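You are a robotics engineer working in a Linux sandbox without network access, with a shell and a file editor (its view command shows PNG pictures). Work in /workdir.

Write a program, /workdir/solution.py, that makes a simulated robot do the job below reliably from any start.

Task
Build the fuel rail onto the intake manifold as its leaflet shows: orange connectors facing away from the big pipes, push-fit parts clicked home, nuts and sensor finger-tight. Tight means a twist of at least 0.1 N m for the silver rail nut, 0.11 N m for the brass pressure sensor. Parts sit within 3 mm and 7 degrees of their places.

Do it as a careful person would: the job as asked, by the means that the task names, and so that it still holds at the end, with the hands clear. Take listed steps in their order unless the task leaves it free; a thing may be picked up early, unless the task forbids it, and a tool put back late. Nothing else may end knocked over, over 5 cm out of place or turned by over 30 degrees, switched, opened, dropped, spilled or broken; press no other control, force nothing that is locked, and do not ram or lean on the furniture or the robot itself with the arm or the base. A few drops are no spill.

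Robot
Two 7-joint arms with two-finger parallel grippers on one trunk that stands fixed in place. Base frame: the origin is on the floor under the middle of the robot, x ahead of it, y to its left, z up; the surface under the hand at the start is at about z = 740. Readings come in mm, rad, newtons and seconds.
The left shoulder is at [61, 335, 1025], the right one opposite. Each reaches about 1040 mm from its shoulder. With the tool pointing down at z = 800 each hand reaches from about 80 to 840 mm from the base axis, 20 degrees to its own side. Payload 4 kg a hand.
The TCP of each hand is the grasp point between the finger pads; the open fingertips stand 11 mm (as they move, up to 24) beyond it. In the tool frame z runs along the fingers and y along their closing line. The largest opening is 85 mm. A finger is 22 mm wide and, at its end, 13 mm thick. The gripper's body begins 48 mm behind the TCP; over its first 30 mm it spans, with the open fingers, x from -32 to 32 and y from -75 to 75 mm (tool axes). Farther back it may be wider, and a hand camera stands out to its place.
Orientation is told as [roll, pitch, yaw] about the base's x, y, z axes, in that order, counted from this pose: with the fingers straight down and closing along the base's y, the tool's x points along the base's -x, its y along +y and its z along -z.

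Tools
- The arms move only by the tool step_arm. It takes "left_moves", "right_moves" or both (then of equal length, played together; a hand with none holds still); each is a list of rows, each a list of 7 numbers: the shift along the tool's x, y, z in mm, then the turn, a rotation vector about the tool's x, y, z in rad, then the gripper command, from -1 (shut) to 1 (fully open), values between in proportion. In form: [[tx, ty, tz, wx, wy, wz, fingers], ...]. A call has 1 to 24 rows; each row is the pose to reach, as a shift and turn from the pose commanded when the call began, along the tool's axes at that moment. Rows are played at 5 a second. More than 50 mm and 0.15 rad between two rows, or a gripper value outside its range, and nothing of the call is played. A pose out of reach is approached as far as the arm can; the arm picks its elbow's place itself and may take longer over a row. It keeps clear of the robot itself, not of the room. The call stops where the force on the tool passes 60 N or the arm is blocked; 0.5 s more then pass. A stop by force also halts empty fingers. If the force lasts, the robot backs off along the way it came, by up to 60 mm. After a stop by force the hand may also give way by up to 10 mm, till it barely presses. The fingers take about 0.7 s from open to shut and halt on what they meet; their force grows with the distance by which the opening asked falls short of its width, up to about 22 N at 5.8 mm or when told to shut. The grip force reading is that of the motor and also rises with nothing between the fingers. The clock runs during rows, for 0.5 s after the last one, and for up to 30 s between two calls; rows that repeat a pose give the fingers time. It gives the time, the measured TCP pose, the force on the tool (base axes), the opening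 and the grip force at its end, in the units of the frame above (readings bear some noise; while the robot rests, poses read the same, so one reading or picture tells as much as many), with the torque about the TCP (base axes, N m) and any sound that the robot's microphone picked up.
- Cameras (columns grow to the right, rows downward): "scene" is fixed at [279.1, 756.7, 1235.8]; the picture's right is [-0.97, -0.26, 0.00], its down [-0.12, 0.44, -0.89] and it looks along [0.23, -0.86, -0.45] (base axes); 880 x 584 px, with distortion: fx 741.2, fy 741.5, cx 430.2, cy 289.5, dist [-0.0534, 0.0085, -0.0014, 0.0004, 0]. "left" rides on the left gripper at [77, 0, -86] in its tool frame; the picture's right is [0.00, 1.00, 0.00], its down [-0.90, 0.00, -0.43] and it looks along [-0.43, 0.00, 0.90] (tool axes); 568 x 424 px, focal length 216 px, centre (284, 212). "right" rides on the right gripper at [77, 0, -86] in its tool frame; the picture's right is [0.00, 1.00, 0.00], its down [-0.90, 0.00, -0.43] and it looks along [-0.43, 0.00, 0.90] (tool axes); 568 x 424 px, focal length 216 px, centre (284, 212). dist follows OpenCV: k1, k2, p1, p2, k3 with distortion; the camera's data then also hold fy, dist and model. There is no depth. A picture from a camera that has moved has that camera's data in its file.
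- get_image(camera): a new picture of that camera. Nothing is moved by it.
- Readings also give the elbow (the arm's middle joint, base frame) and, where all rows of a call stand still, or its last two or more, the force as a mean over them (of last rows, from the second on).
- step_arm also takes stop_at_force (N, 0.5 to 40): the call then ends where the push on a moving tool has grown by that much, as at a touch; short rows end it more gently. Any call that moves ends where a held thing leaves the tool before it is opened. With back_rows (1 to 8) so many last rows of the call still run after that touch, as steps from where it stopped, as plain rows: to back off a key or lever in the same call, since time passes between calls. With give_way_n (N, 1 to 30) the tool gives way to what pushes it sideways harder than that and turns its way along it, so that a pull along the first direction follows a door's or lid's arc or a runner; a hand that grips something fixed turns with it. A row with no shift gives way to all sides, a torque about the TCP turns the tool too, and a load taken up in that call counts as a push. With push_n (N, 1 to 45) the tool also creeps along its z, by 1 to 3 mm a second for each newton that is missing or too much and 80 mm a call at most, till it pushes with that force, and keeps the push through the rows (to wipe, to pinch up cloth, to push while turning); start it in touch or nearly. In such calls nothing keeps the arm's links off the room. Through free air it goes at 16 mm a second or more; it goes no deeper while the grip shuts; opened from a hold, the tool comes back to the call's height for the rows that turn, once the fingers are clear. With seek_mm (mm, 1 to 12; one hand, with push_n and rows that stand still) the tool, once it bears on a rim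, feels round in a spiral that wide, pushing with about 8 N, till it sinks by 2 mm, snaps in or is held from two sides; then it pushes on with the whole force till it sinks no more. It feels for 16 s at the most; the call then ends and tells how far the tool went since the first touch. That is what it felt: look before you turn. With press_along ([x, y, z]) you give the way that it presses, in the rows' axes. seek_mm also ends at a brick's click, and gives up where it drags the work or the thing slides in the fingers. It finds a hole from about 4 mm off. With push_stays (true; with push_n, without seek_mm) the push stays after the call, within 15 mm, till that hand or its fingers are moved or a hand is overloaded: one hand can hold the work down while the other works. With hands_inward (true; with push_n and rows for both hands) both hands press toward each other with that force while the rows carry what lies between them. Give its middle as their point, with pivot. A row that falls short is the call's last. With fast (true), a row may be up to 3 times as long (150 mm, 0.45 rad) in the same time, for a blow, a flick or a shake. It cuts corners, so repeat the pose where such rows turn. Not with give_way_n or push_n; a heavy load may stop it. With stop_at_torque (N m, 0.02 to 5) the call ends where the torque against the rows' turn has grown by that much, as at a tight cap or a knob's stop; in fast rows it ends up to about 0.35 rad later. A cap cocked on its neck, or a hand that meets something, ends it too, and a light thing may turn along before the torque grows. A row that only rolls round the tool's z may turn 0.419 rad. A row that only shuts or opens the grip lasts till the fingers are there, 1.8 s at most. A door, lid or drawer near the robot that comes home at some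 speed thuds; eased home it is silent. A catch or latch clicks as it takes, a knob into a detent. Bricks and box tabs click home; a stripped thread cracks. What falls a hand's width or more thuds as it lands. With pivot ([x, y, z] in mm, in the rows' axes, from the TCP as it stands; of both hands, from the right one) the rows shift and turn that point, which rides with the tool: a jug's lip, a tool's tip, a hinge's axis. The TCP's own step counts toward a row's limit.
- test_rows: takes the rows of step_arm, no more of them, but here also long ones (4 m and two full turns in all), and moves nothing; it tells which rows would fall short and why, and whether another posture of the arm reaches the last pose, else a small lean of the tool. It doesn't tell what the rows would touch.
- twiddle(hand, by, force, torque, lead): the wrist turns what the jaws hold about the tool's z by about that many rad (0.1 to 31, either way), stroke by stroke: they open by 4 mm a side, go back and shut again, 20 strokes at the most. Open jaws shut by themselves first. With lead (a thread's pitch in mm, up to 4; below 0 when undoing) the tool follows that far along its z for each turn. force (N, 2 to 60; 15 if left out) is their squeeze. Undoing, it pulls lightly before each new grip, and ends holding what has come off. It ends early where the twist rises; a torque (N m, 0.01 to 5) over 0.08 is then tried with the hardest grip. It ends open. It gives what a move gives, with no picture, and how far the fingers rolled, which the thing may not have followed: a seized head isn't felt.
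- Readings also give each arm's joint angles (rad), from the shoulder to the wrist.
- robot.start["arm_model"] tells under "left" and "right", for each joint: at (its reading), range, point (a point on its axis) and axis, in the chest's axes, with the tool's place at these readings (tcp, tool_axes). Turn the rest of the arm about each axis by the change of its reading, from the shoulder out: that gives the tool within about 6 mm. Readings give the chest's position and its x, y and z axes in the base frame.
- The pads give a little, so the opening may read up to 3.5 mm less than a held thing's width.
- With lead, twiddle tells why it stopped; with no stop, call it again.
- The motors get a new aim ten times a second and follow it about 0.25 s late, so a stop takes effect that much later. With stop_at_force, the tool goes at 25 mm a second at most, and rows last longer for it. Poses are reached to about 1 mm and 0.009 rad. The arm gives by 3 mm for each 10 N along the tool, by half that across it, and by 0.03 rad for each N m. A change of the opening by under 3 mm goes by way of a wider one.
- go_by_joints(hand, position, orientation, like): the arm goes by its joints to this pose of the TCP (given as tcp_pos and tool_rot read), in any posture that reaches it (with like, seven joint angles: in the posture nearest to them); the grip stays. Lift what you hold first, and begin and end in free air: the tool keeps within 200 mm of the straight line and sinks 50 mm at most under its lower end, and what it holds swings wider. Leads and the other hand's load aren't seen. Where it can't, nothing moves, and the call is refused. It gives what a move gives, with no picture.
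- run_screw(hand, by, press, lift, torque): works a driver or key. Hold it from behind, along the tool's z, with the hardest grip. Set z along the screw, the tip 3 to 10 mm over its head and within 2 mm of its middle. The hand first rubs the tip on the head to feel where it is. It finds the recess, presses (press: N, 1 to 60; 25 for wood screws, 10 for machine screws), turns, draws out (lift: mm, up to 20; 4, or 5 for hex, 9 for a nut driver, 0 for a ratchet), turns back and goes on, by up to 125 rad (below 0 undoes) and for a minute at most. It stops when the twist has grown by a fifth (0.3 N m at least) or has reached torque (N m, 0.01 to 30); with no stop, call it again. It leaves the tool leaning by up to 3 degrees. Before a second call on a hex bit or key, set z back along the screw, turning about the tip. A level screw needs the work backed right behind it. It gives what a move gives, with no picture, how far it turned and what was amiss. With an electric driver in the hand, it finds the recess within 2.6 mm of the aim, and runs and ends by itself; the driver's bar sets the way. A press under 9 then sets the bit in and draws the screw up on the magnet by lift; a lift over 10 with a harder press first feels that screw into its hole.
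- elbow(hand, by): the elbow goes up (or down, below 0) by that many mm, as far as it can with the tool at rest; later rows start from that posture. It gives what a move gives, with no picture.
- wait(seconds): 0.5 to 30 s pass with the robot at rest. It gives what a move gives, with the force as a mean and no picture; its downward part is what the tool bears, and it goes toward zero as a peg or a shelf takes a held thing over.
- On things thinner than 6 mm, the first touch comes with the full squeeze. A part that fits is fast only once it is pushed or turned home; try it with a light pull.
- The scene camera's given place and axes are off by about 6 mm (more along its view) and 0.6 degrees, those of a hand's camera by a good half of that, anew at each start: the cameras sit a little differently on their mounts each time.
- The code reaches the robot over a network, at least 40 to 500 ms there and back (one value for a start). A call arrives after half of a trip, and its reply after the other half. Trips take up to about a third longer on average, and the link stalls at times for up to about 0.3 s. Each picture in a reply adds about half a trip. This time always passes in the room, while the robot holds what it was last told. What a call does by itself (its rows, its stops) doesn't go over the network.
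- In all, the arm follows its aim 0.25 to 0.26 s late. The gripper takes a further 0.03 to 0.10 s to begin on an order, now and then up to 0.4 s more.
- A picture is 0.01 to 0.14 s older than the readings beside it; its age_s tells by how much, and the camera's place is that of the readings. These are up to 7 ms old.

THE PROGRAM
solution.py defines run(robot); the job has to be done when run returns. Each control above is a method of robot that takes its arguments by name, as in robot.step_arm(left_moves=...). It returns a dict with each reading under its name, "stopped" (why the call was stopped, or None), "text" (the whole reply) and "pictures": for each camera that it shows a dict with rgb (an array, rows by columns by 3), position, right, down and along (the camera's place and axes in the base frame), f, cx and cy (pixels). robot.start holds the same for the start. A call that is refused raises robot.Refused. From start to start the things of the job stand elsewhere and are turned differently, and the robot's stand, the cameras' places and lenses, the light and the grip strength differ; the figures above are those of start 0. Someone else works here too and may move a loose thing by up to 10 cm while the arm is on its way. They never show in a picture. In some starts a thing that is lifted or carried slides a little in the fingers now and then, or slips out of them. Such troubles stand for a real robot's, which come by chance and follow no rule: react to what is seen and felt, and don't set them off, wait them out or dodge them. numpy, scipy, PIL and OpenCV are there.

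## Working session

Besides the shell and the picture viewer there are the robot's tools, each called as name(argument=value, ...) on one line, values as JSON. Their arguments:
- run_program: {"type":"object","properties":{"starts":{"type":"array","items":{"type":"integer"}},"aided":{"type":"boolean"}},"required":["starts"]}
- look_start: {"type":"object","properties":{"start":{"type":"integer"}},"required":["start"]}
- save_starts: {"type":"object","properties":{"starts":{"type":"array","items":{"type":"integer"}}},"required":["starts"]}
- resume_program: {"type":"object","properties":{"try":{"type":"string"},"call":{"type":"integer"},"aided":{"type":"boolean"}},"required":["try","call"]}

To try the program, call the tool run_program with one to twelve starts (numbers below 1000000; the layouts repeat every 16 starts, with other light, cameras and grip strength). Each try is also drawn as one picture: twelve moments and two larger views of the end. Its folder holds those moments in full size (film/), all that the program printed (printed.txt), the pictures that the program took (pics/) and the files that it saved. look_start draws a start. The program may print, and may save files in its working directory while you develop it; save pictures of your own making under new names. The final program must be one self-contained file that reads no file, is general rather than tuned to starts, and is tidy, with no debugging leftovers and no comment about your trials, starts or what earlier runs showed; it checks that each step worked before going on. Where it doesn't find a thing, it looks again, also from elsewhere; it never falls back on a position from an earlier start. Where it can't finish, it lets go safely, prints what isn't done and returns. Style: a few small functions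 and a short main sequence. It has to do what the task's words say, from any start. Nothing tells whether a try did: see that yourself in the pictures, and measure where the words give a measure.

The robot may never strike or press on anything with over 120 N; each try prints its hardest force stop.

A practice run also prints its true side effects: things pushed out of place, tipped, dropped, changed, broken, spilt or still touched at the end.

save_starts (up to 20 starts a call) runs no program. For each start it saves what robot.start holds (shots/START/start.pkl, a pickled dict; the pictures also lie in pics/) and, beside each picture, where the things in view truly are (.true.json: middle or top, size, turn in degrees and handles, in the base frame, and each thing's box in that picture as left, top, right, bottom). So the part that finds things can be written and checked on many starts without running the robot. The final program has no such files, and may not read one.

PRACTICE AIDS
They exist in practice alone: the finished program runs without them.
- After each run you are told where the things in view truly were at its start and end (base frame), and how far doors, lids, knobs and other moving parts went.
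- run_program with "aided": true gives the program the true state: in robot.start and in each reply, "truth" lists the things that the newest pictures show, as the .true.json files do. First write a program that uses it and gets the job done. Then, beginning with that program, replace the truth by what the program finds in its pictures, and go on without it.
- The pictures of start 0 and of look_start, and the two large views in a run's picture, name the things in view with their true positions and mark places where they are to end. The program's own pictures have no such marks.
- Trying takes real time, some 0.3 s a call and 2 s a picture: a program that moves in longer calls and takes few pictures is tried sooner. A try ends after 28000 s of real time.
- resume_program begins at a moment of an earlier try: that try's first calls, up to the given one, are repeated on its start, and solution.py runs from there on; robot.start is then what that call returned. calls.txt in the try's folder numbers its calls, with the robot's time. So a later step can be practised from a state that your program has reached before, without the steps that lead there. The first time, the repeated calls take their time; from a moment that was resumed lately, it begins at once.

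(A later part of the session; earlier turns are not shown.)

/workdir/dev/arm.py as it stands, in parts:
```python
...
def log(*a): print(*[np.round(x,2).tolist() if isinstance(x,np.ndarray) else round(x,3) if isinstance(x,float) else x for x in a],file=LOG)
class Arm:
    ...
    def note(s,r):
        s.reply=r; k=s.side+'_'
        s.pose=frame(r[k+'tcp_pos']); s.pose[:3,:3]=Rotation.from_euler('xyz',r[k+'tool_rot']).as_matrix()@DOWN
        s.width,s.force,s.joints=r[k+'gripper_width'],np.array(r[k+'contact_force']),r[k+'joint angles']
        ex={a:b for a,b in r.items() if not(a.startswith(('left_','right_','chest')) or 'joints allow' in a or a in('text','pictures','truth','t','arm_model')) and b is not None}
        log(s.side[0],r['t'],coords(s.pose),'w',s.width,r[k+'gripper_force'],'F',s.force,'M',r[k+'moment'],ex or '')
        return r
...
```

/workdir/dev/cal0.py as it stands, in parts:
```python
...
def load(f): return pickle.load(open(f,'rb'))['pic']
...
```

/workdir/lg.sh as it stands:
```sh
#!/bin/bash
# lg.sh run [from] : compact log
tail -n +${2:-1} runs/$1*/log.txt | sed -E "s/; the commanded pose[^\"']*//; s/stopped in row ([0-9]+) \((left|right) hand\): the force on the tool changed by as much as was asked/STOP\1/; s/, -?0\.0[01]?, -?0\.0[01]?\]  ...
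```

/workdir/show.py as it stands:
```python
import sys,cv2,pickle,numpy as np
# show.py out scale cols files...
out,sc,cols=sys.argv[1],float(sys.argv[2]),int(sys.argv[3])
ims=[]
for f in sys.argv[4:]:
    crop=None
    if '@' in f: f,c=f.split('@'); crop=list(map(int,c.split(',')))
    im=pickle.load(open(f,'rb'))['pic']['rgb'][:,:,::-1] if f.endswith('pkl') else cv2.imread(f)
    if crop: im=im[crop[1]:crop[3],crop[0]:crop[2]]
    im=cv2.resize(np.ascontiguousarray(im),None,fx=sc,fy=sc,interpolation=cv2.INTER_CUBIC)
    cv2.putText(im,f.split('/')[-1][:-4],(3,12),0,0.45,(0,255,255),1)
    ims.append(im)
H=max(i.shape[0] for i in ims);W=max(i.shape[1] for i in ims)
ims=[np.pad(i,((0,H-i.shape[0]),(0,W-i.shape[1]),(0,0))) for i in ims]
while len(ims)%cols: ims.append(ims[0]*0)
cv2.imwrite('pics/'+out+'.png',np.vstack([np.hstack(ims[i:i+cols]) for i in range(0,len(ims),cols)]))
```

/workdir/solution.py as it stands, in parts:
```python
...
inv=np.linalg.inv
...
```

```bash
cd /workdir; ./lg.sh 008 | grep -B1 -E '^(over|bottom|top)' | grep -v '^--'; wc -l runs/008*/calls.txt
```

```text
l 31.0 [524.8, -47.3, 803.5, -0.01] w 17.4 21.6 F [-0.4, -1.0, 0.0] Mz 0.0 
over [524.22, -47.56, 803.6]
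l 33.2 [523.7, -47.7, 792.5, -0.01] w 17.4 21.6 F [-0.7, 0.0, -0.4] Mz -0.03 {"STOP5's line, as far along as the tool got", 'stopped in row 5 (left hand)': "the force on the tool changed by as much as was asked; the commanded pose now lies on the row's line, as far along as the tool got"}
bottom at 19.9
l 35.0 [524.1, -47.9, 792.5, -0.01] w 17.4 22.0 F [-2.3, 1.1, 11.1] Mz 0.0 
bottom at 19.9
l 36.8 [524.4, -48.1, 792.4, -0.01] w 17.4 21.8 F [-6.6, 3.4, 20.4] Mz 0.0 
bottom at 19.8
l 38.6 [524.5, -48.2, 792.3, -0.01] w 17.4 21.7 F [-9.5, 6.3, 30.5] Mz 0.02 
bottom at 19.7
l 44.6 [524.9, -46.7, 792.3, 0.01] w 17.5 22.0 F [0.3, -1.7, 0.4] Mz -0.01 {"STOP2's line, as far along as the tool got", 'stopped in row 2 (left hand)': "the force on the tool changed by as much as was asked; the commanded pose now lies on the row's line, as far along as the tool got"}
top at 28.3
l 45.8 [524.9, -46.9, 792.2, -0.0] w 17.5 21.8 F [-0.5, 0.0, 5.8] Mz -0.02 
top at 28.2
l 47.0 [524.9, -46.9, 792.2, -0.0] w 17.5 21.4 F [-1.7, 2.4, 13.8] Mz -0.04 
top at 28.2
l 64.1 [522.8, 144.5, 807.0, 0.0] w 18.0 22.2 F [0.0, 0.4, -0.1] Mz 0.02 
over [522.54, 144.43, 806.3]
l 66.5 [521.6, 145.2, 796.2, -0.01] w 18.0 22.2 F [0.8, -0.7, 0.1] Mz -0.02 {"STOP6's line, as far along as the tool got", 'stopped in row 6 (left hand)': "the force on the tool changed by as much as was asked; the commanded pose now lies on the row's line, as far along as the tool got"}
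bottom at 20.9
l 68.3 [521.7, 145.1, 796.1, -0.01] w 18.0 21.5 F [-2.1, 1.9, 9.3] Mz 0.03 
bottom at 20.8
l 70.0 [522.4, 145.1, 794.0, -0.01] w 18.0 21.6 F [-5.2, 2.9, 18.8] Mz -0.04 
bottom at 18.7
l 71.8 [523.5, 145.0, 792.1, -0.0] w 18.0 21.7 F [-8.6, 3.3, 30.4] Mz 0.01 
bottom at 16.8
l 77.4 [521.2, 143.9, 792.8, 0.0] w 18.0 21.5 F [0.5, 0.3, -1.1] Mz 0.0 {"STOP2's line, as far along as the tool got", 'stopped in row 2 (left hand)': "the force on the tool changed by as much as was asked; the commanded pose now lies on the row's line, as far along as the tool got"}
top at 28.8
l 78.6 [521.6, 144.3, 792.4, -0.01] w 18.0 22.0 F [-3.6, 0.6, 9.1] Mz -0.07 
top at 28.4
l 79.8 [521.8, 144.4, 792.0, 0.0] w 18.0 21.9 F [-7.9, 2.8, 18.0] Mz -0.01 
top at 28.0
l 96.4 [523.5, 48.3, 802.9, 0.0] w 17.6 22.0 F [0.2, 0.3, 0.0] Mz 0.0 
over [523.38, 48.44, 802.8]
l 98.2 [523.3, 48.4, 798.4, 0.0] w 17.6 21.6 F [0.2, 0.3, 0.1] Mz 0.03 {"STOP3's line, as far along as the tool got", 'stopped in row 3 (left hand)': "the force on the tool changed by as much as was asked; the commanded pose now lies on the row's line, as far along as the tool got"}
bottom at 26.6
l 103.8 [523.2, 48.2, 799.9, 0.0] w 0.0 12.8 F [0.0, 0.3, 0.7] Mz 0.0 {"STOP5's line, as far along as the tool got", 'stopped in row 5 (left hand)': "the force on the tool changed by as much as was asked; the commanded pose now lies on the row's line, as far along as the tool got"}
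top at 35.9
l 105.2 [523.2, 48.3, 799.9, -0.01] w 0.0 12.2 F [-1.0, 1.1, 1.8] Mz -0.01 {"STOP3's line, as far along as the tool got", 'stopped in row 3 (left hand)': "the force on the tool changed by as much as was asked; the commanded pose now lies on the row's line, as far along as the tool got"}
top at 35.9
l 106.6 [523.3, 48.1, 799.7, 0.0] w 0.0 11.8 F [-6.0, 4.5, 22.1] Mz 0.0 
top at 35.7
l 128.7 [525.5, -143.4, 802.9, 0.0] w 17.8 21.7 F [0.2, -0.1, 0.1] Mz -0.03 
over [525.06, -143.55, 802.7]
l 131.5 [526.5, -142.2, 799.7, -0.0] w 17.8 21.8 F [-1.3, -0.5, 0.6] Mz 0.02 {"STOP3's line, as far along as the tool got", 'stopped in row 3 (left hand)': "the force on the tool changed by as much as was asked; the commanded pose now lies on the row's line, as far along as the tool got"}
bottom at 28.0
l 140.3 [528.2, -143.0, 792.7, -0.0] w 17.2 21.9 F [-0.1, 0.7, 2.1] Mz 0.02 {'stopped in row 2 (left hand): it sank and bears again, or is held from two sides', 'the left tool went since the first touch': [1.6, -1.0, -6.7], 'stopped in row 2 (left hand)': 'it sank and bears again, or is held from two sides; the commanded pose is
bottom at 21.0
l 145.9 [524.4, -143.7, 799.8, -0.0] w 0.0 12.1 F [-1.4, 0.8, -0.1] Mz -0.02 {"STOP5's line, as far along as the tool got", 'stopped in row 5 (left hand)': "the force on the tool changed by as much as was asked; the commanded pose now lies on the row's line, as far along as the tool got"}
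top at 35.8
l 147.4 [525.4, -143.8, 800.0, -0.0] w 0.0 11.9 F [0.4, 0.2, -0.1] Mz -0.01 {"STOP3's line, as far along as the tool got", 'stopped in row 3 (left hand)': "the force on the tool changed by as much as was asked; the commanded pose now lies on the row's line, as far along as the tool got"}
top at 36.0
l 149.0 [525.3, -143.7, 799.8, 0.0] w 0.0 12.4 F [-4.2, 4.6, 16.7] Mz 0.08 
top at 35.8
l 169.5 [557.5, 97.2, 919.7, -0.0] w 17.6 21.4 F [0.1, 0.3, 0.1] Mz 0.0 
over [556.96, 96.73, 919.6]
l 171.3 [556.3, 97.2, 916.0, -0.0] w 17.6 21.3 F [0.4, -0.1, 0.6] Mz -0.02 {"STOP3's line, as far along as the tool got", 'stopped in row 3 (left hand)': "the force on the tool changed by as much as was asked; the commanded pose now lies on the row's line, as far along as the tool got"}
bottom at 125.4
122 runs/008_start0/calls.txt
```

```bash
cd /workdir; sed -i 's/if not(a.startswith((/if not(a.startswith(("stopped in",/' dev/arm.py; cat > lg.sh <<'E'
#!/bin/bash
# lg.sh run [from] : compact log
tail -n +${2:-1} runs/$1*/log.txt | sed -E "s/; the commanded pose now lies on the row's line, as far along as the tool got//g; s/; the commanded pose[^\"']*//g; s/stopped in row ([0-9]+) \((left|right) hand\): the force on the tool changed by as much as was asked/STOP\1/; s/, 'stopped in row.*//; s/, -?0\.0[01]?, -?0\.0[01]?\] w/] w/; s/ M \[[^]]*, ([^],]*)\]/ Mz \1/; s/'stopped': //" | cut -c1-${3:-330}
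E
./lg.sh 008 | sed -n '22,30p;46,56p'; python3 show.py v 2.2 4 runs/008_start0/g{0,0b,1,1b,2,2b,3,3b}.pkl@194,170,374,330
```

```text
over [524.22, -47.56, 803.6]
l 33.2 [523.7, -47.7, 792.5, -0.01] w 17.4 21.6 F [-0.7, 0.0, -0.4] Mz -0.03 {"STOP5"
bottom at 19.9
l 35.0 [524.1, -47.9, 792.5, -0.01] w 17.4 22.0 F [-2.3, 1.1, 11.1] Mz 0.0 
bottom at 19.9
l 36.8 [524.4, -48.1, 792.4, -0.01] w 17.4 21.8 F [-6.6, 3.4, 20.4] Mz 0.0 
bottom at 19.8
l 38.6 [524.5, -48.2, 792.3, -0.01] w 17.4 21.7 F [-9.5, 6.3, 30.5] Mz 0.02 
bottom at 19.7
l 56.8 [381.9, 194.3, 775.2, -0.01] w 30.5 0.0 F [0.1, 0.4, 0.3] Mz -0.05 
l 57.8 [380.2, 195.0, 775.2, -0.01] w 30.5 0.1 F [0.7, -0.5, 0.5] Mz -0.03 
l 59.0 [380.4, 194.9, 775.3, -0.01] w 18.0 21.1 F [-0.1, 0.8, 0.0] Mz 0.01 
picked
l 62.1 [523.1, 144.9, 819.2, 0.0] w 18.0 21.8 F [-0.1, -0.3, -0.4] Mz 0.02 
l 63.1 [521.4, 144.3, 806.2, 0.0] w 18.0 21.2 F [-0.6, 0.3, 0.4] Mz -0.04 
l 64.1 [522.8, 144.5, 807.0, 0.0] w 18.0 22.2 F [0.0, 0.4, -0.1] Mz 0.02 
over [522.54, 144.43, 806.3]
l 66.5 [521.6, 145.2, 796.2, -0.01] w 18.0 22.2 F [0.8, -0.7, 0.1] Mz -0.02 {"STOP6"
bottom at 20.9
l 68.3 [521.7, 145.1, 796.1, -0.01] w 18.0 21.5 F [-2.1, 1.9, 9.3] Mz 0.03 
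```

View /workdir/pics/v.png

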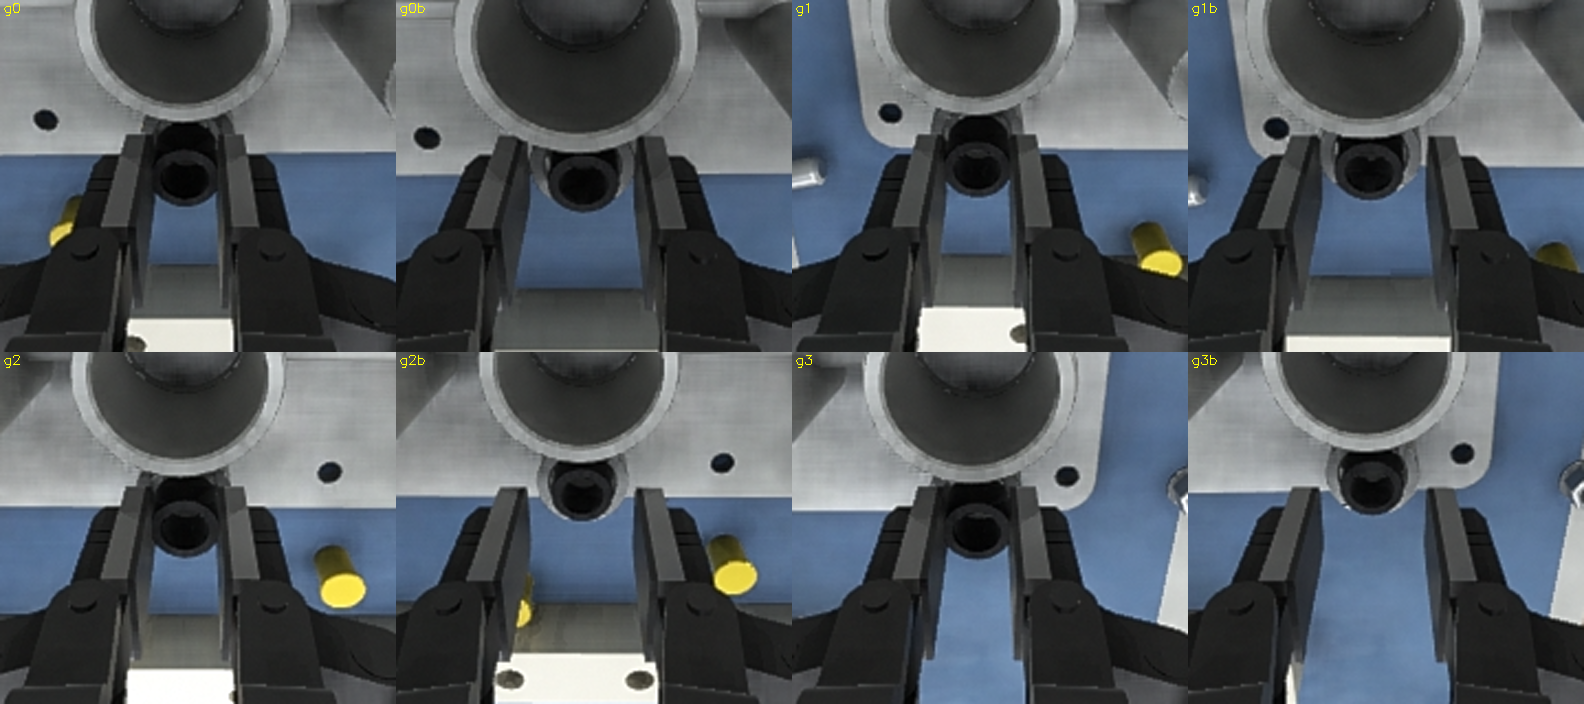

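```bash
cd /workdir; ./lg.sh 008 | sed -n '31,36p;58,66p'; ./lg.sh 008 | grep -A9 'bottom at 21.0'; grep -c -i click runs/008*/log.txt; python3 show.py v 1 2 runs/008_start0/film/$(ls runs/008_start0/film | tail -1)@250,200,500,480; ls runs/008_start0/film
```

```text
l 40.4 [524.6, -48.4, 792.3, -0.01] w 27.6 0.1 F [0.1, 1.5, -1.1] Mz -0.02 
l 41.4 [524.3, -47.3, 789.7, 0.0] w 28.0 0.8 F [-0.6, -1.4, 2.1] Mz -0.01 
l 43.1 [525.0, -46.8, 792.2, 0.0] w 17.5 21.5 F [0.2, -1.3, 4.5] Mz -0.02 
l 44.6 [524.9, -46.7, 792.3, 0.01] w 17.5 22.0 F [0.3, -1.7, 0.4] Mz -0.01 {"STOP2"
top at 28.3
l 45.8 [524.9, -46.9, 792.2, -0.0] w 17.5 21.8 F [-0.5, 0.0, 5.8] Mz -0.02 
l 70.0 [522.4, 145.1, 794.0, -0.01] w 18.0 21.6 F [-5.2, 2.9, 18.8] Mz -0.04 
bottom at 18.7
l 71.8 [523.5, 145.0, 792.1, -0.0] w 18.0 21.7 F [-8.6, 3.3, 30.4] Mz 0.01 
bottom at 16.8
l 73.6 [523.7, 145.0, 792.0, -0.01] w 28.1 0.1 F [0.1, -0.8, 0.2] Mz -0.01 
l 74.6 [520.9, 144.0, 793.3, 0.01] w 28.1 0.1 F [-0.5, -0.4, 0.1] Mz 0.01 
l 76.2 [521.0, 144.0, 793.2, 0.0] w 18.0 21.5 F [-0.3, 0.5, 0.4] Mz -0.03 
l 77.4 [521.2, 143.9, 792.8, 0.0] w 18.0 21.5 F [0.5, 0.3, -1.1] Mz 0.0 {"STOP2"
top at 28.8
bottom at 21.0
l 141.5 [528.1, -143.0, 792.4, -0.0] w 27.3 0.0 F [-0.2, -0.5, -0.7] Mz 0.01 
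l 142.5 [525.4, -143.8, 807.5, -0.0] w 27.3 0.2 F [-0.5, -0.5, -0.5] Mz 0.01 
l 144.1 [526.1, -143.2, 808.5, -0.0] w 0.0 17.5 F [0.1, 0.8, -0.2] Mz 0.0 
l 145.9 [524.4, -143.7, 799.8, -0.0] w 0.0 12.1 F [-1.4, 0.8, -0.1] Mz -0.02 {"STOP5"
top at 35.8
l 147.4 [525.4, -143.8, 800.0, -0.0] w 0.0 11.9 F [0.4, 0.2, -0.1] Mz -0.01 {"STOP3"
top at 36.0
l 149.0 [525.3, -143.7, 799.8, 0.0] w 0.0 12.4 F [-4.2, 4.6, 16.7] Mz 0.08 
top at 35.8
0
00_0s.png
01_13s.png
02_31s.png
03_43s.png
04_55s.png
05_74s.png
06_85s.png
07_102s.png
08_114s.png
09_129s.png
10_158s.png
11_174s.png
```

```bash
cd /workdir
mkdir -p src; cat > src/a_geometry.py <<'E'
"""Builds the fuel rail onto the intake manifold, as its leaflet shows.

Lengths are in mm, angles in rad, and a pose is a 4 x 4 matrix in the base frame. Every thing is a
list of rods and boxes, which serves to find it in the hand cameras and to keep the hands off it.
"""
from collections import namedtuple
from itertools import product

import cv2
import numpy as np
from numpy import pi
from numpy.linalg import inv, norm
from scipy.optimize import least_squares
from scipy.spatial.transform import Rotation


class Trouble(Exception):
    """A step did not work out."""


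# ---------------------------------------------------------------- poses and solids

Piece = namedtuple("Piece", "pose half is_round bore colour")


def frame(at=(0, 0, 0), turn=(0, 0, 0)):
    pose = np.eye(4)
    pose[:3, :3], pose[:3, 3] = Rotation.from_rotvec(turn).as_matrix(), at
    return pose


def apply(pose, points):
    return np.asarray(points, float) @ pose[:3, :3].T + pose[:3, 3]


def raised(pose, by):
    return frame((0, 0, by)) @ pose


def rotvec(pose):
    return Rotation.from_matrix(pose[:3, :3]).as_rotvec()


def tilt(pose):
    return np.arccos(np.clip(pose[2, 2], -1, 1))


def wrap(angle):
    return (angle + pi) % (2 * pi) - pi


def rod(colour, radius, low, high, x=0, y=0, bore=0):
    half = np.array([radius, radius, (high - low) / 2])
    return Piece(frame((x, y, (low + high) / 2)), half, True, bore, colour)


def box(colour, at, size, turn=(0, 0, 0)):
    return Piece(frame(at, turn), np.array(size) / 2, False, 0, colour)


def placed(model, pose):
    return [piece._replace(pose=pose @ piece.pose) for piece in model]


def distance(points, pieces):
    """How far each point is from the nearest piece; below 0 inside it."""
    least = np.full(points.shape[:-1], 1e3)
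    for piece in pieces:
        local = apply(inv(piece.pose), points)
        out = abs(local) - piece.half
        if piece.is_round:
            out = np.stack([norm(local[..., :2], axis=-1) - piece.half[0], out[..., 2]], -1)
        least = np.minimum(least, norm(np.maximum(out, 0), axis=-1) + np.minimum(out.max(-1), 0))
    return least


def hidden(points, eye, pieces):
    """Which points have a piece between them and the eye."""
    hit = np.zeros(len(points), bool)
    for piece in pieces:
        back, half = inv(piece.pose), piece.half - 0.15
        start = apply(back, points)
        ray = apply(back, eye) - start + 1e-9
        ends = np.stack([(-half - start) / ray, (half - start) / ray])
        enter, leave = ends.min(0).max(1), ends.max(0).min(1)
        if piece.is_round:
            span = (ray[:, :2] ** 2).sum(1)
            nearest = -(start[:, :2] * ray[:, :2]).sum(1) / span
            chord = nearest ** 2 - ((start[:, :2] ** 2).sum(1) - half[0] ** 2) / span
            chord = np.sqrt(np.maximum(chord, 0))
            enter, leave = np.maximum(enter, nearest - chord), np.minimum(leave, nearest + chord)
        hit |= np.maximum(enter, 0) < np.minimum(leave, 1)
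    return hit


def line(start, end):
    """Points along an edge, each with the edge's direction."""
    length = norm(end - start)
    count = int(np.clip(length / 2.3, 2, 40))
    points = start + np.outer((np.arange(count) + 0.5) / count, end - start)
    return np.c_[points, np.tile((end - start) / length, (count, 1))]


def ring(radius, height):
    angle = np.linspace(0, 2 * pi, int(np.clip(radius * 2.7, 20, 40)), endpoint=False)
    c, s = np.cos(angle), np.sin(angle)
    return np.c_[radius * c, radius * s, height + 0 * c, -s, c, 0 * c]


def outline(piece, eye):
    """The edges of a piece as they would show from the eye."""
    radius, _, half = piece.half
    if piece.is_round:
        x, y, _ = apply(inv(piece.pose), eye)
        edges = [ring(r, z) for r in (radius, piece.bore) if r for z in (-half, half)]
        for angle in np.arctan2(y, x) + np.arccos(min(1, radius / np.hypot(x, y))) * np.array([-1, 1]):
            top = np.array([radius * np.cos(angle), radius * np.sin(angle), half])
            edges.append(line(top * [1, 1, -1], top))
    else:
        edges = [line(np.roll([-1, a, b], k) * piece.half, np.roll([1, a, b], k) * piece.half)
                 for k, a, b in product(range(3), (-1, 1), (-1, 1))]
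    edges = np.vstack(edges)
    return np.c_[apply(piece.pose, edges[:, :3]), edges[:, 3:] @ piece.pose[:3, :3].T]


E
cat > src/b_models.py <<'E'
# ---------------------------------------------------------------- the things

# The manifold's and the rail's x runs along them, their y towards the big pipes.
BOSSES, STUDS, NIPPLES, STUD_Y, PORT_X = (-144, -48, 48, 144), (-96, 96), (-152, 152), 34, 38
MANIFOLD = [box("silver", (0, 26, 4), (368, 88, 8)),
            *(rod("silver", 14, 8, 28, x, bore=9.7) for x in BOSSES),
            *(rod("silver", 22, 8, 52, x, 42, bore=18) for x in BOSSES),
            *(rod("silver", 9.5, 8, 65, x, STUD_Y) for x in STUDS),
            *(rod("silver", 4, 65, 125, x, STUD_Y) for x in STUDS)]
RAIL = [*placed([rod("silver", 10, -167, 167)], frame(turn=(0, pi / 2, 0))),
        *(rod("silver", 10.7, -22, -6, x) for x in BOSSES),
        *(rod("silver", 10, 5, 20, x, bore=5.6) for x in (-PORT_X, PORT_X)),
        *(rod("silver", 3.9, 8, 30, x) for x in NIPPLES),
        *(box("silver", (x, 23, 8), (22, 46, 3.4)) for x in STUDS),
        *(rod("silver", 4.5, 9.5, 9.8, x, STUD_Y) for x in STUDS)]
# The bench's frame lies on its top, under the rack, with x towards the wall.
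RACK_HOLES, RACK_TOP = (-85.2, -25.3, 27.8, 77.8, 127.8, 177.8), 27
RACK = [rod("white", 5.5, RACK_TOP - 0.1, RACK_TOP, 0, y) for y in RACK_HOLES]


def hand_model(width):
    """The hand in its tool frame: pads, fingers, knuckles, outer links, body, wrist and camera."""
    tip, side = fingertip(width), width / 2
    pair = [((0, side + 3.5, tip - 19), (22, 7, 38)), ((0, side + 6.5, tip - 24), (21, 13, 38)),
            ((0, side + 14, tip - 52), (38, 32, 30)), ((0, 52, -70), (34, 48, 72))]
    return [*(box("black", np.multiply(at, (1, s, 1)), size) for at, size in pair for s in (-1, 1)),
            box("black", (0, 0, -70), (60, 80, 50)), rod("black", 47, -340, -95),
            box("black", (72, 0, -150), (80, 48, 130))]


def fingertip(width):
    """How far the fingertips stand beyond the TCP at this opening."""
    return 24 - 0.93 * (57 - np.sqrt(57 ** 2 - (width / 2 - 5) ** 2))


E
cat > src/c_vision.py <<'E'
# ---------------------------------------------------------------- pictures and edges

class View:
    """A hand camera's picture with the place it was taken from."""

    def __init__(self, picture, mount, hand):
        self.told = frame(picture["position"])
        self.told[:3, :3] = np.transpose([picture[key] for key in ("right", "down", "along")])
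        self.focal, self.centre = picture["f"], np.array([picture["cx"], picture["cy"]]) - 0.5
        self.rgb, self.hand = picture["rgb"], hand
        self.toned = 16 * np.sqrt(self.rgb.astype(np.float32))
        self.remount(mount)
        self.clear = np.zeros(self.rgb.shape[:2], np.uint8)
        self.clear[2:-50, 2:-2] = 1
        for piece in hand[:8]:
            corners = apply(piece.pose, np.array(list(product((-1, 1), repeat=3))) * (piece.half + 0.6))
            cv2.fillConvexPoly(self.clear, cv2.convexHull(self.project(corners).round().astype(np.int32)), 0)

    def remount(self, mount):
        self.pose = self.told @ mount
        self.eye = self.pose[:3, 3]

    def project(self, points):
        local = (points - self.eye) @ self.pose[:3, :3]
        return local[..., :2] / np.maximum(local[..., 2:], 5) * self.focal + self.centre


def sample(image, pixels):
    """The image's values at a two-dimensional array of pixels; 0 outside it."""
    return cv2.remap(image, pixels.astype(np.float32), None, cv2.INTER_LINEAR)


def match(view, edges, reach):
    """For each model edge point, the picture's edge within reach: pixel, normal and strength."""
    pixel = view.project(edges[:, :3])
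    along = view.project(edges[:, :3] + 0.1 * edges[:, 3:]) - pixel
    normal = along[:, ::-1] * [1, -1] / (norm(along, axis=1)[:, None] + 1e-9)
    steps = np.arange(-reach - 1, reach + 1.01, 0.5)
    profile = sample(view.toned, pixel[:, None] + steps[:, None] * normal[:, None])
    slope, steps = norm(profile[:, 2:] - profile[:, :-2], axis=2), steps[2:-2]
    left, middle, right = slope[:, :-2], slope[:, 1:-1], slope[:, 2:]
    peak = middle * (middle >= left) * (middle >= right)
    best = np.arange(len(pixel)), (np.sqrt(peak) * np.exp(-0.7 * (steps / reach) ** 2)).argmax(1)
    offset = steps[best[1]] + 0.25 * np.clip(((right - left) / (2 * middle - left - right + 1e-6))[best], -1, 1)
    return pixel + offset[:, None] * normal, normal, np.clip((peak[best] - 4) / 20, 0, 1)


def sightings(model, pose, views, reach, others=()):
    """Per view: the model's visible edge points, in its own frame, and their matches."""
    pieces, found = placed(model, pose), []
    for view in views:
        edges = np.vstack([outline(piece, view.eye) for piece in pieces])
        edges = edges[sample(view.clear, view.project(edges[None, :, :3]))[0] > 0]
        edges = edges[~hidden(edges[:, :3], view.eye, [*pieces, *others])]
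        if len(edges) > 5:
            found.append((view, apply(inv(pose), edges[:, :3]), *match(view, edges, reach)))
    return found


def misses(found, pose):
    """By how many pixels the model at this pose misses each matched edge."""
    return np.concatenate([((view.project(apply(pose, points)) - pixel) * normal).sum(1)
                           for view, points, pixel, normal, _ in found])


def refine(model, pose, views, doubt, others=(), reaches=(4, 3, 2, 1.5)):
    """Fits a pose to the pictures' edges; returns it with the share of edges that agree.

    `doubt` is how far each of its shifts and turns, in the model's own axes, may be off."""
    def moved(x):
        return pose @ frame(*np.reshape(x * doubt, (2, 3)))

    x = np.zeros(6)
    for reach in reaches:
        found = sightings(model, moved(x), views, reach, others)
        if not found:
            return pose, 0
        strength, miss = np.concatenate([f[-1] for f in found]), misses(found, moved(x))
        slopes = np.transpose([misses(found, moved(x + e)) - miss for e in 1e-3 * np.eye(6)]) / 1e-3
        step = np.zeros(6)
        for _ in range(8):
            weighted = slopes.T * strength / (1 + ((miss + slopes @ step) / (0.3 * reach)) ** 2)
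            step = -np.linalg.solve(weighted @ slopes + np.eye(6), weighted @ miss + x)
        x = x + step
    return moved(x), np.mean(strength * (abs(miss + slopes @ step) < 0.8))


# ---------------------------------------------------------------- things known by their holes

FLOOR_PLAN = np.dstack(np.mgrid[150:850, -400:600])


def hole_map(views, height, radius):
    """Over FLOOR_PLAN: how much each spot looks like a dark hole in a bright face at this height."""
    total = count = 0
    for view in views:
        pixels = view.project(np.dstack([FLOOR_PLAN, np.full(FLOOR_PLAN.shape[:2], height)]))
        light, seen = np.log(sample(view.toned.mean(2), pixels) + 10), sample(view.clear, pixels)
        for angle in np.arange(12) * pi / 6:
            outer, inner = (cv2.warpAffine(light, np.c_[np.eye(2), r * np.array([np.cos(angle), np.sin(angle)])],
                                           light.shape[::-1]) for r in (radius + 2, radius - 2))
            total = total + np.clip((outer - inner) / 0.15, -1, 1) * seen / 12
        count = count + seen
    return cv2.GaussianBlur(total / np.maximum(count, 1).astype(np.float32), (0, 0), 1)


def peaks(heat, least):
    tops = (heat == cv2.dilate(heat, np.ones((9, 9)))) & (heat > least)
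    return FLOOR_PLAN[tops][np.argsort(-heat[tops])[:60]]


def find_by_holes(groups, views, level, yaws, slack=3):
    """The level pose that best explains groups of holes, each (height, radius, places), and its score."""
    heats = [hole_map(views, level + height, radius) for height, radius, _ in groups]
    turns = np.array([frame(turn=(0, 0, yaw))[:2, :2] for yaw in yaws])
    origins = np.vstack([peaks(heat, 0.3)[:, None] - turns @ place
                         for heat, (_, _, places) in zip(heats, groups) for place in places])
    if not len(origins):
        return frame(), 0
    score = np.mean([sample(cv2.dilate(heat, np.ones((slack, slack))) + 0.1 * heat,
                            (origins + turns @ place - FLOOR_PLAN[0, 0])[..., ::-1])
                     for heat, (_, _, places) in zip(heats, groups) for place in places], 0)
    best = np.unravel_index(score.argmax(), score.shape)
    return frame((*origins[best], level), (0, 0, yaws[best[1]])), score[best]


def calibrate(views, bench):
    """From views of the rack: the camera's true seat on its mount, and the bench's pose."""
    def settle(x):
        for view in views:
            view.remount(frame(x[:3], x[3:6]))
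        return bench @ frame(x[6:9], (0, 0, x[9]))

    holes, found = np.array([(0, y, RACK_TOP) for y in RACK_HOLES]), []
    for view in views:
        spots = peaks(hole_map([view], bench[2, 3] + RACK_TOP, 5.5), 0.55)
        for hole, (spot, index) in product(holes, zip(spots, range(60))):
            if norm(apply(bench, hole)[:2] - spot) < 20:
                pixel = view.project(np.r_[spot, bench[2, 3] + RACK_TOP])
                found.append((view, np.array([hole, hole]), pixel, np.eye(2), np.ones(2)))
    if len(found) < 12:
        raise Trouble("too little of the rack was seen to calibrate the camera")
    x, doubt = np.zeros(10), np.array([4, 4, 4, 0.007, 0.007, 0.007, 20, 20, 5, 0.1])
    for reach in (2.5, 2, 1.5, 0):
        strength = np.concatenate([f[-1] for f in found])
        x = least_squares(lambda x: np.r_[strength * misses(found, settle(x)), x / doubt], x,
                          loss="soft_l1", f_scale=0.5, x_scale=doubt).x
        found = reach and sightings(RACK, settle(x), views, reach)
    return frame(x[:3], x[3:6]), settle(x)


E
cat > src/e_arm.py <<'E'
# ---------------------------------------------------------------- the arms

def tool(at, heading, lean=(0, 0)):
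    """A tool pose: fingers down, camera towards `heading`, then the wrist leant towards x and y."""
    return frame(at, (-lean[1], lean[0], 0)) @ frame(turn=(0, 0, heading)) @ frame(turn=(pi, 0, 0))


def tool_terms(pose):
    """The arguments of tool() for this pose, in one row."""
    lean = -pose[:2, 2] * (pi - tilt(pose)) / (norm(pose[:2, 2]) + 1e-12)
    camera = frame(turn=(lean[1], -lean[0], 0))[:3, :3] @ pose[:3, 0]
    return np.r_[pose[:3, 3], np.arctan2(camera[1], camera[0]), lean]


class Arm:
    def __init__(self, robot, side):
        self.robot, self.side, self.sign = robot, side, 1 if side == "left" else -1
        self.shoulder = np.array([60, 335 * self.sign, 1025])
        self.home = tool((380, 490 * self.sign, 1060), 0)
        self.mount, self.opening = np.eye(4), 85
        self.note(robot.start)

    def note(self, reply):
        def reading(name):
            return reply[f"{self.side}_{name}"]

        self.pose = frame(reading("tcp_pos"))
        turn = Rotation.from_euler("xyz", reading("tool_rot")) * Rotation.from_euler("y", pi)
        self.pose[:3, :3] = turn.as_matrix()
        self.width, self.wrist = reading("gripper_width"), reading("joint angles")[6]
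        log_reply(self, reply)  #DEV
        return reply

    def bearing(self, pose):
        x, y, _ = apply(pose, (0, 0, -310)) - self.shoulder
        return np.arctan2(y, x)

    def play(self, poses, **options):
        steps = [inv(self.pose) @ pose for pose in poses]
        rows = [[*map(float, (*step[:3, 3], *rotvec(step), self.opening / 42.5 - 1))] for step in steps]
        return self.note(self.robot.step_arm(**{f"{self.side}_moves": rows}, **options))

    def go(self, *goals, step=45, **options):
        """Moves through the goals in straight lines, turning the way that the wrist allows."""
        def unwound(pose, middle):
            terms = tool_terms(pose)
            terms[3] = middle + wrap(terms[3] - middle)
            return terms

        def turn(change):
            return abs(change[3]) + norm(change[4:])

        path = [unwound(self.pose, self.bearing(self.pose) - self.sign * self.wrist)]
        for goal in goals:
            start, end = path[-1], unwound(goal, self.bearing(goal))
            count = int(max(norm((end - start)[:3]) / step, turn(end - start) / 0.125)) + 1
            path += list(np.linspace(start, end, count + 1)[1:])
        reply = {"stopped": None}
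        while len(path) > 1 and not reply["stopped"]:
            count = int(np.cumprod([turn(terms - path[0]) < 2.2 for terms in path[1:25]]).sum())
            reply = self.play([tool(t[:3], t[3], t[4:]) for t in path[1:count + 1]], **options)
            path = path[count:]
        return reply

    def grip(self, opening):
        self.opening = opening
        self.play([self.pose])

    def look(self):
        picture = self.robot.get_image(camera=self.side)["pictures"][self.side]
        log_view(self, picture)  #DEV
        return View(picture, self.mount, placed(hand_model(self.width), self.pose))


E
cat > src/dev_log.py <<'E'
import pickle, time
LOG=open('log.txt','w',buffering=1); CALLS=[0]; TAG=['']
def log(*a): print(*[np.round(x,2).tolist() if isinstance(x,np.ndarray) else round(float(x),3) if isinstance(x,(float,np.floating)) else x for x in a],file=LOG)
def pstr(T): return '[%.1f %.1f %.1f] tilt %.1f yaw %.1f'%(*T[:3,3],np.degrees(tilt(T)),np.degrees(np.arctan2(T[1,0],T[0,0])))
def log_reply(s,r):
    k=s.side+'_'; CALLS[0]+=1
    ex={a:b for a,b in r.items() if not(a.startswith(('stopped in','left_','right_','chest')) or 'joints allow' in a or a in('text','pictures','truth','t','arm_model')) and b is not None}
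    t=tool_terms(s.pose)
    log('  #%d'%(CALLS[0]-2),s.side[0],r['t'],'[%.1f %.1f %.1f] h%.2f'%tuple(t[:4]),'l%.2f,%.2f'%tuple(t[4:]) if norm(t[4:])>.015 else '','w',s.width,'F',r[k+'contact_force'],'Mz',r[k+'moment'][2],ex or '')
def log_view(s,pic):
    CALLS[0]+=1
    pickle.dump(dict(pic=pic,pose=s.pose,w=s.width,mount=s.mount,side=s.side),open('v%04d.pkl'%(CALLS[0]-2),'wb'))
    log('  #%d'%(CALLS[0]-2),'look',s.side[0])
E
cat > dev/x5.py <<'E'
CALIBRATION=[((-30,45,170),0,(0,0)),((0,130,150),-pi/2,(0,0)),((0,-40,150),pi/2,(0,0)),((50,45,170),0,(-0.4,0)),((-45,45,140),0,(0.55,0))]
def run(robot):
    L,R=Arm(robot,'left'),Arm(robot,'right')
    R.go(R.home); L.go(tool((370,100,1000),0)); v=L.look()
    bench,score=find_by_holes([(RACK_TOP,5.5,[(0,y) for y in RACK_HOLES])],[v],740,np.arange(-.3,.3,.01),5); log('bench',pstr(bench),score)
    for arm,cols in((L,(40,240)),(R,(-190,))):
        vs=[]
        for p,h,l in CALIBRATION:
            arm.go(raised(arm.pose,max(0,900-arm.pose[2,3])),bench@tool(p,h,l)); vs.append(arm.look())
        arm.mount,bench=calibrate(vs,bench); log('mount',arm.mount[:3,3],1000*rotvec(arm.mount),pstr(bench))
        for k,y in enumerate(cols):
            for x in (-115,35,175)[::1-2*k]:
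                arm.go(bench@tool((x,y,175),0)); arm.look()
        arm.go(raised(arm.pose,80),arm.home)
E
cat src/a_geometry.py src/b_models.py src/c_vision.py src/e_arm.py src/dev_log.py dev/x5.py > solution.py
mkdir -p /tmp/w; cd /tmp/w; cat > /tmp/w/t.py <<'E'
exec(open('/workdir/solution.py').read())
for s in range(0,16):
    st=pickle.load(open(f'/workdir/shots/{s}/start.pkl','rb')); o=[]
    for h in('left','right'):
        T=tool(st[h+'_tcp_pos'],pi); v=View(st['pictures'][h],np.eye(4),placed(hand_model(85),T)); t=time.time()
        b,sc=find_by_holes([(RACK_TOP,5.5,[(0,y) for y in RACK_HOLES])],[v],740,np.arange(-.3,.3,.01),5); o+=[pstr(b),round(float(sc),2)]
    print(s,*o,round(time.time()-t,2))
vs=[]
for k in range(5):
    d=pickle.load(open(f'/workdir/runs/006_start0/cL{k}.pkl','rb')); vs.append(View(d['pic'],np.eye(4),placed(hand_model(85),d['pose'])))
m,b=calibrate(vs,frame((430,3,740))); print(m[:3,3],rotvec(m),pstr(b))
d=pickle.load(open(f'/workdir/runs/008_start0/g1.pkl','rb')); v=View(d['pic'],m,placed(hand_model(d['w']),d['pose']))
cv2.imwrite('/workdir/pics/v.png',np.hstack([np.where(u.clear[...,None],u.rgb,u.rgb//2+np.uint8([100,0,0]))[:,:,::-1] for u in(vs[0],v)]))
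E
python3 t.py
```

```text
0 [429.0 -2.8 740.0] tilt 0.0 yaw 0.0 1.08 [437.0 2.2 740.0] tilt 0.0 yaw 0.0 0.76 0.54
1 [380.7 152.2 740.0] tilt 0.0 yaw -0.6 1.08 [383.3 140.2 740.0] tilt 0.0 yaw 0.6 0.92 0.47
2 [379.0 -6.8 740.0] tilt 0.0 yaw 0.0 1.08 [387.7 -0.8 740.0] tilt 0.0 yaw -0.6 1.08 0.51
3 [482.0 102.2 740.0] tilt 0.0 yaw 0.0 1.07 [485.0 90.2 740.0] tilt 0.0 yaw 0.0 0.75 0.52
4 [487.0 100.2 740.0] tilt 0.0 yaw 0.0 1.08 [485.0 99.2 740.0] tilt 0.0 yaw 0.0 1.08 0.47
5 [439.0 52.2 740.0] tilt 0.0 yaw 0.0 1.06 [435.0 49.2 740.0] tilt 0.0 yaw 0.0 1.09 0.45
6 [431.0 47.2 740.0] tilt 0.0 yaw 0.0 1.08 [434.0 51.2 740.0] tilt 0.0 yaw 0.0 1.08 0.37
7 [483.0 -49.8 740.0] tilt 0.0 yaw 0.0 1.08 [480.0 -47.7 740.0] tilt 0.0 yaw 0.0 1.09 0.44
8 [384.0 99.2 740.0] tilt 0.0 yaw 0.0 0.88 [387.0 100.2 740.0] tilt 0.0 yaw 0.0 1.08 0.38
9 [436.3 50.2 740.0] tilt 0.0 yaw 0.6 1.08 [438.0 51.2 740.0] tilt 0.0 yaw 0.0 0.75 0.37
10 [488.0 6.2 740.0] tilt 0.0 yaw 0.0 1.08 [491.0 1.3 740.0] tilt 0.0 yaw 0.0 1.08 0.45
11 [432.0 98.2 740.0] tilt 0.0 yaw 0.0 1.08 [434.0 100.2 740.0] tilt 0.0 yaw 0.0 1.08 0.51
12 [340.0 146.2 740.0] tilt 0.0 yaw 0.0 0.8 [332.8 97.2 740.0] tilt 0.0 yaw 0.6 1.08 0.39
13 [438.3 103.2 740.0] tilt 0.0 yaw 0.6 1.06 [436.0 98.2 740.0] tilt 0.0 yaw 0.0 0.72 0.42
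14 [388.0 -49.8 740.0] tilt 0.0 yaw 0.0 1.05 [383.0 -46.8 740.0] tilt 0.0 yaw 0.0 0.9 0.38
15 [438.0 -3.8 740.0] tilt 0.0 yaw 0.0 1.06 [436.0 -5.7 740.0] tilt 0.0 yaw 0.0 0.9 0.51
[3.57170448 2.38537512 5.04115051] [-0.00384186 -0.00219845 -0.00328329] [434.7 0.0 740.3] tilt 0.0 yaw 0.1
```

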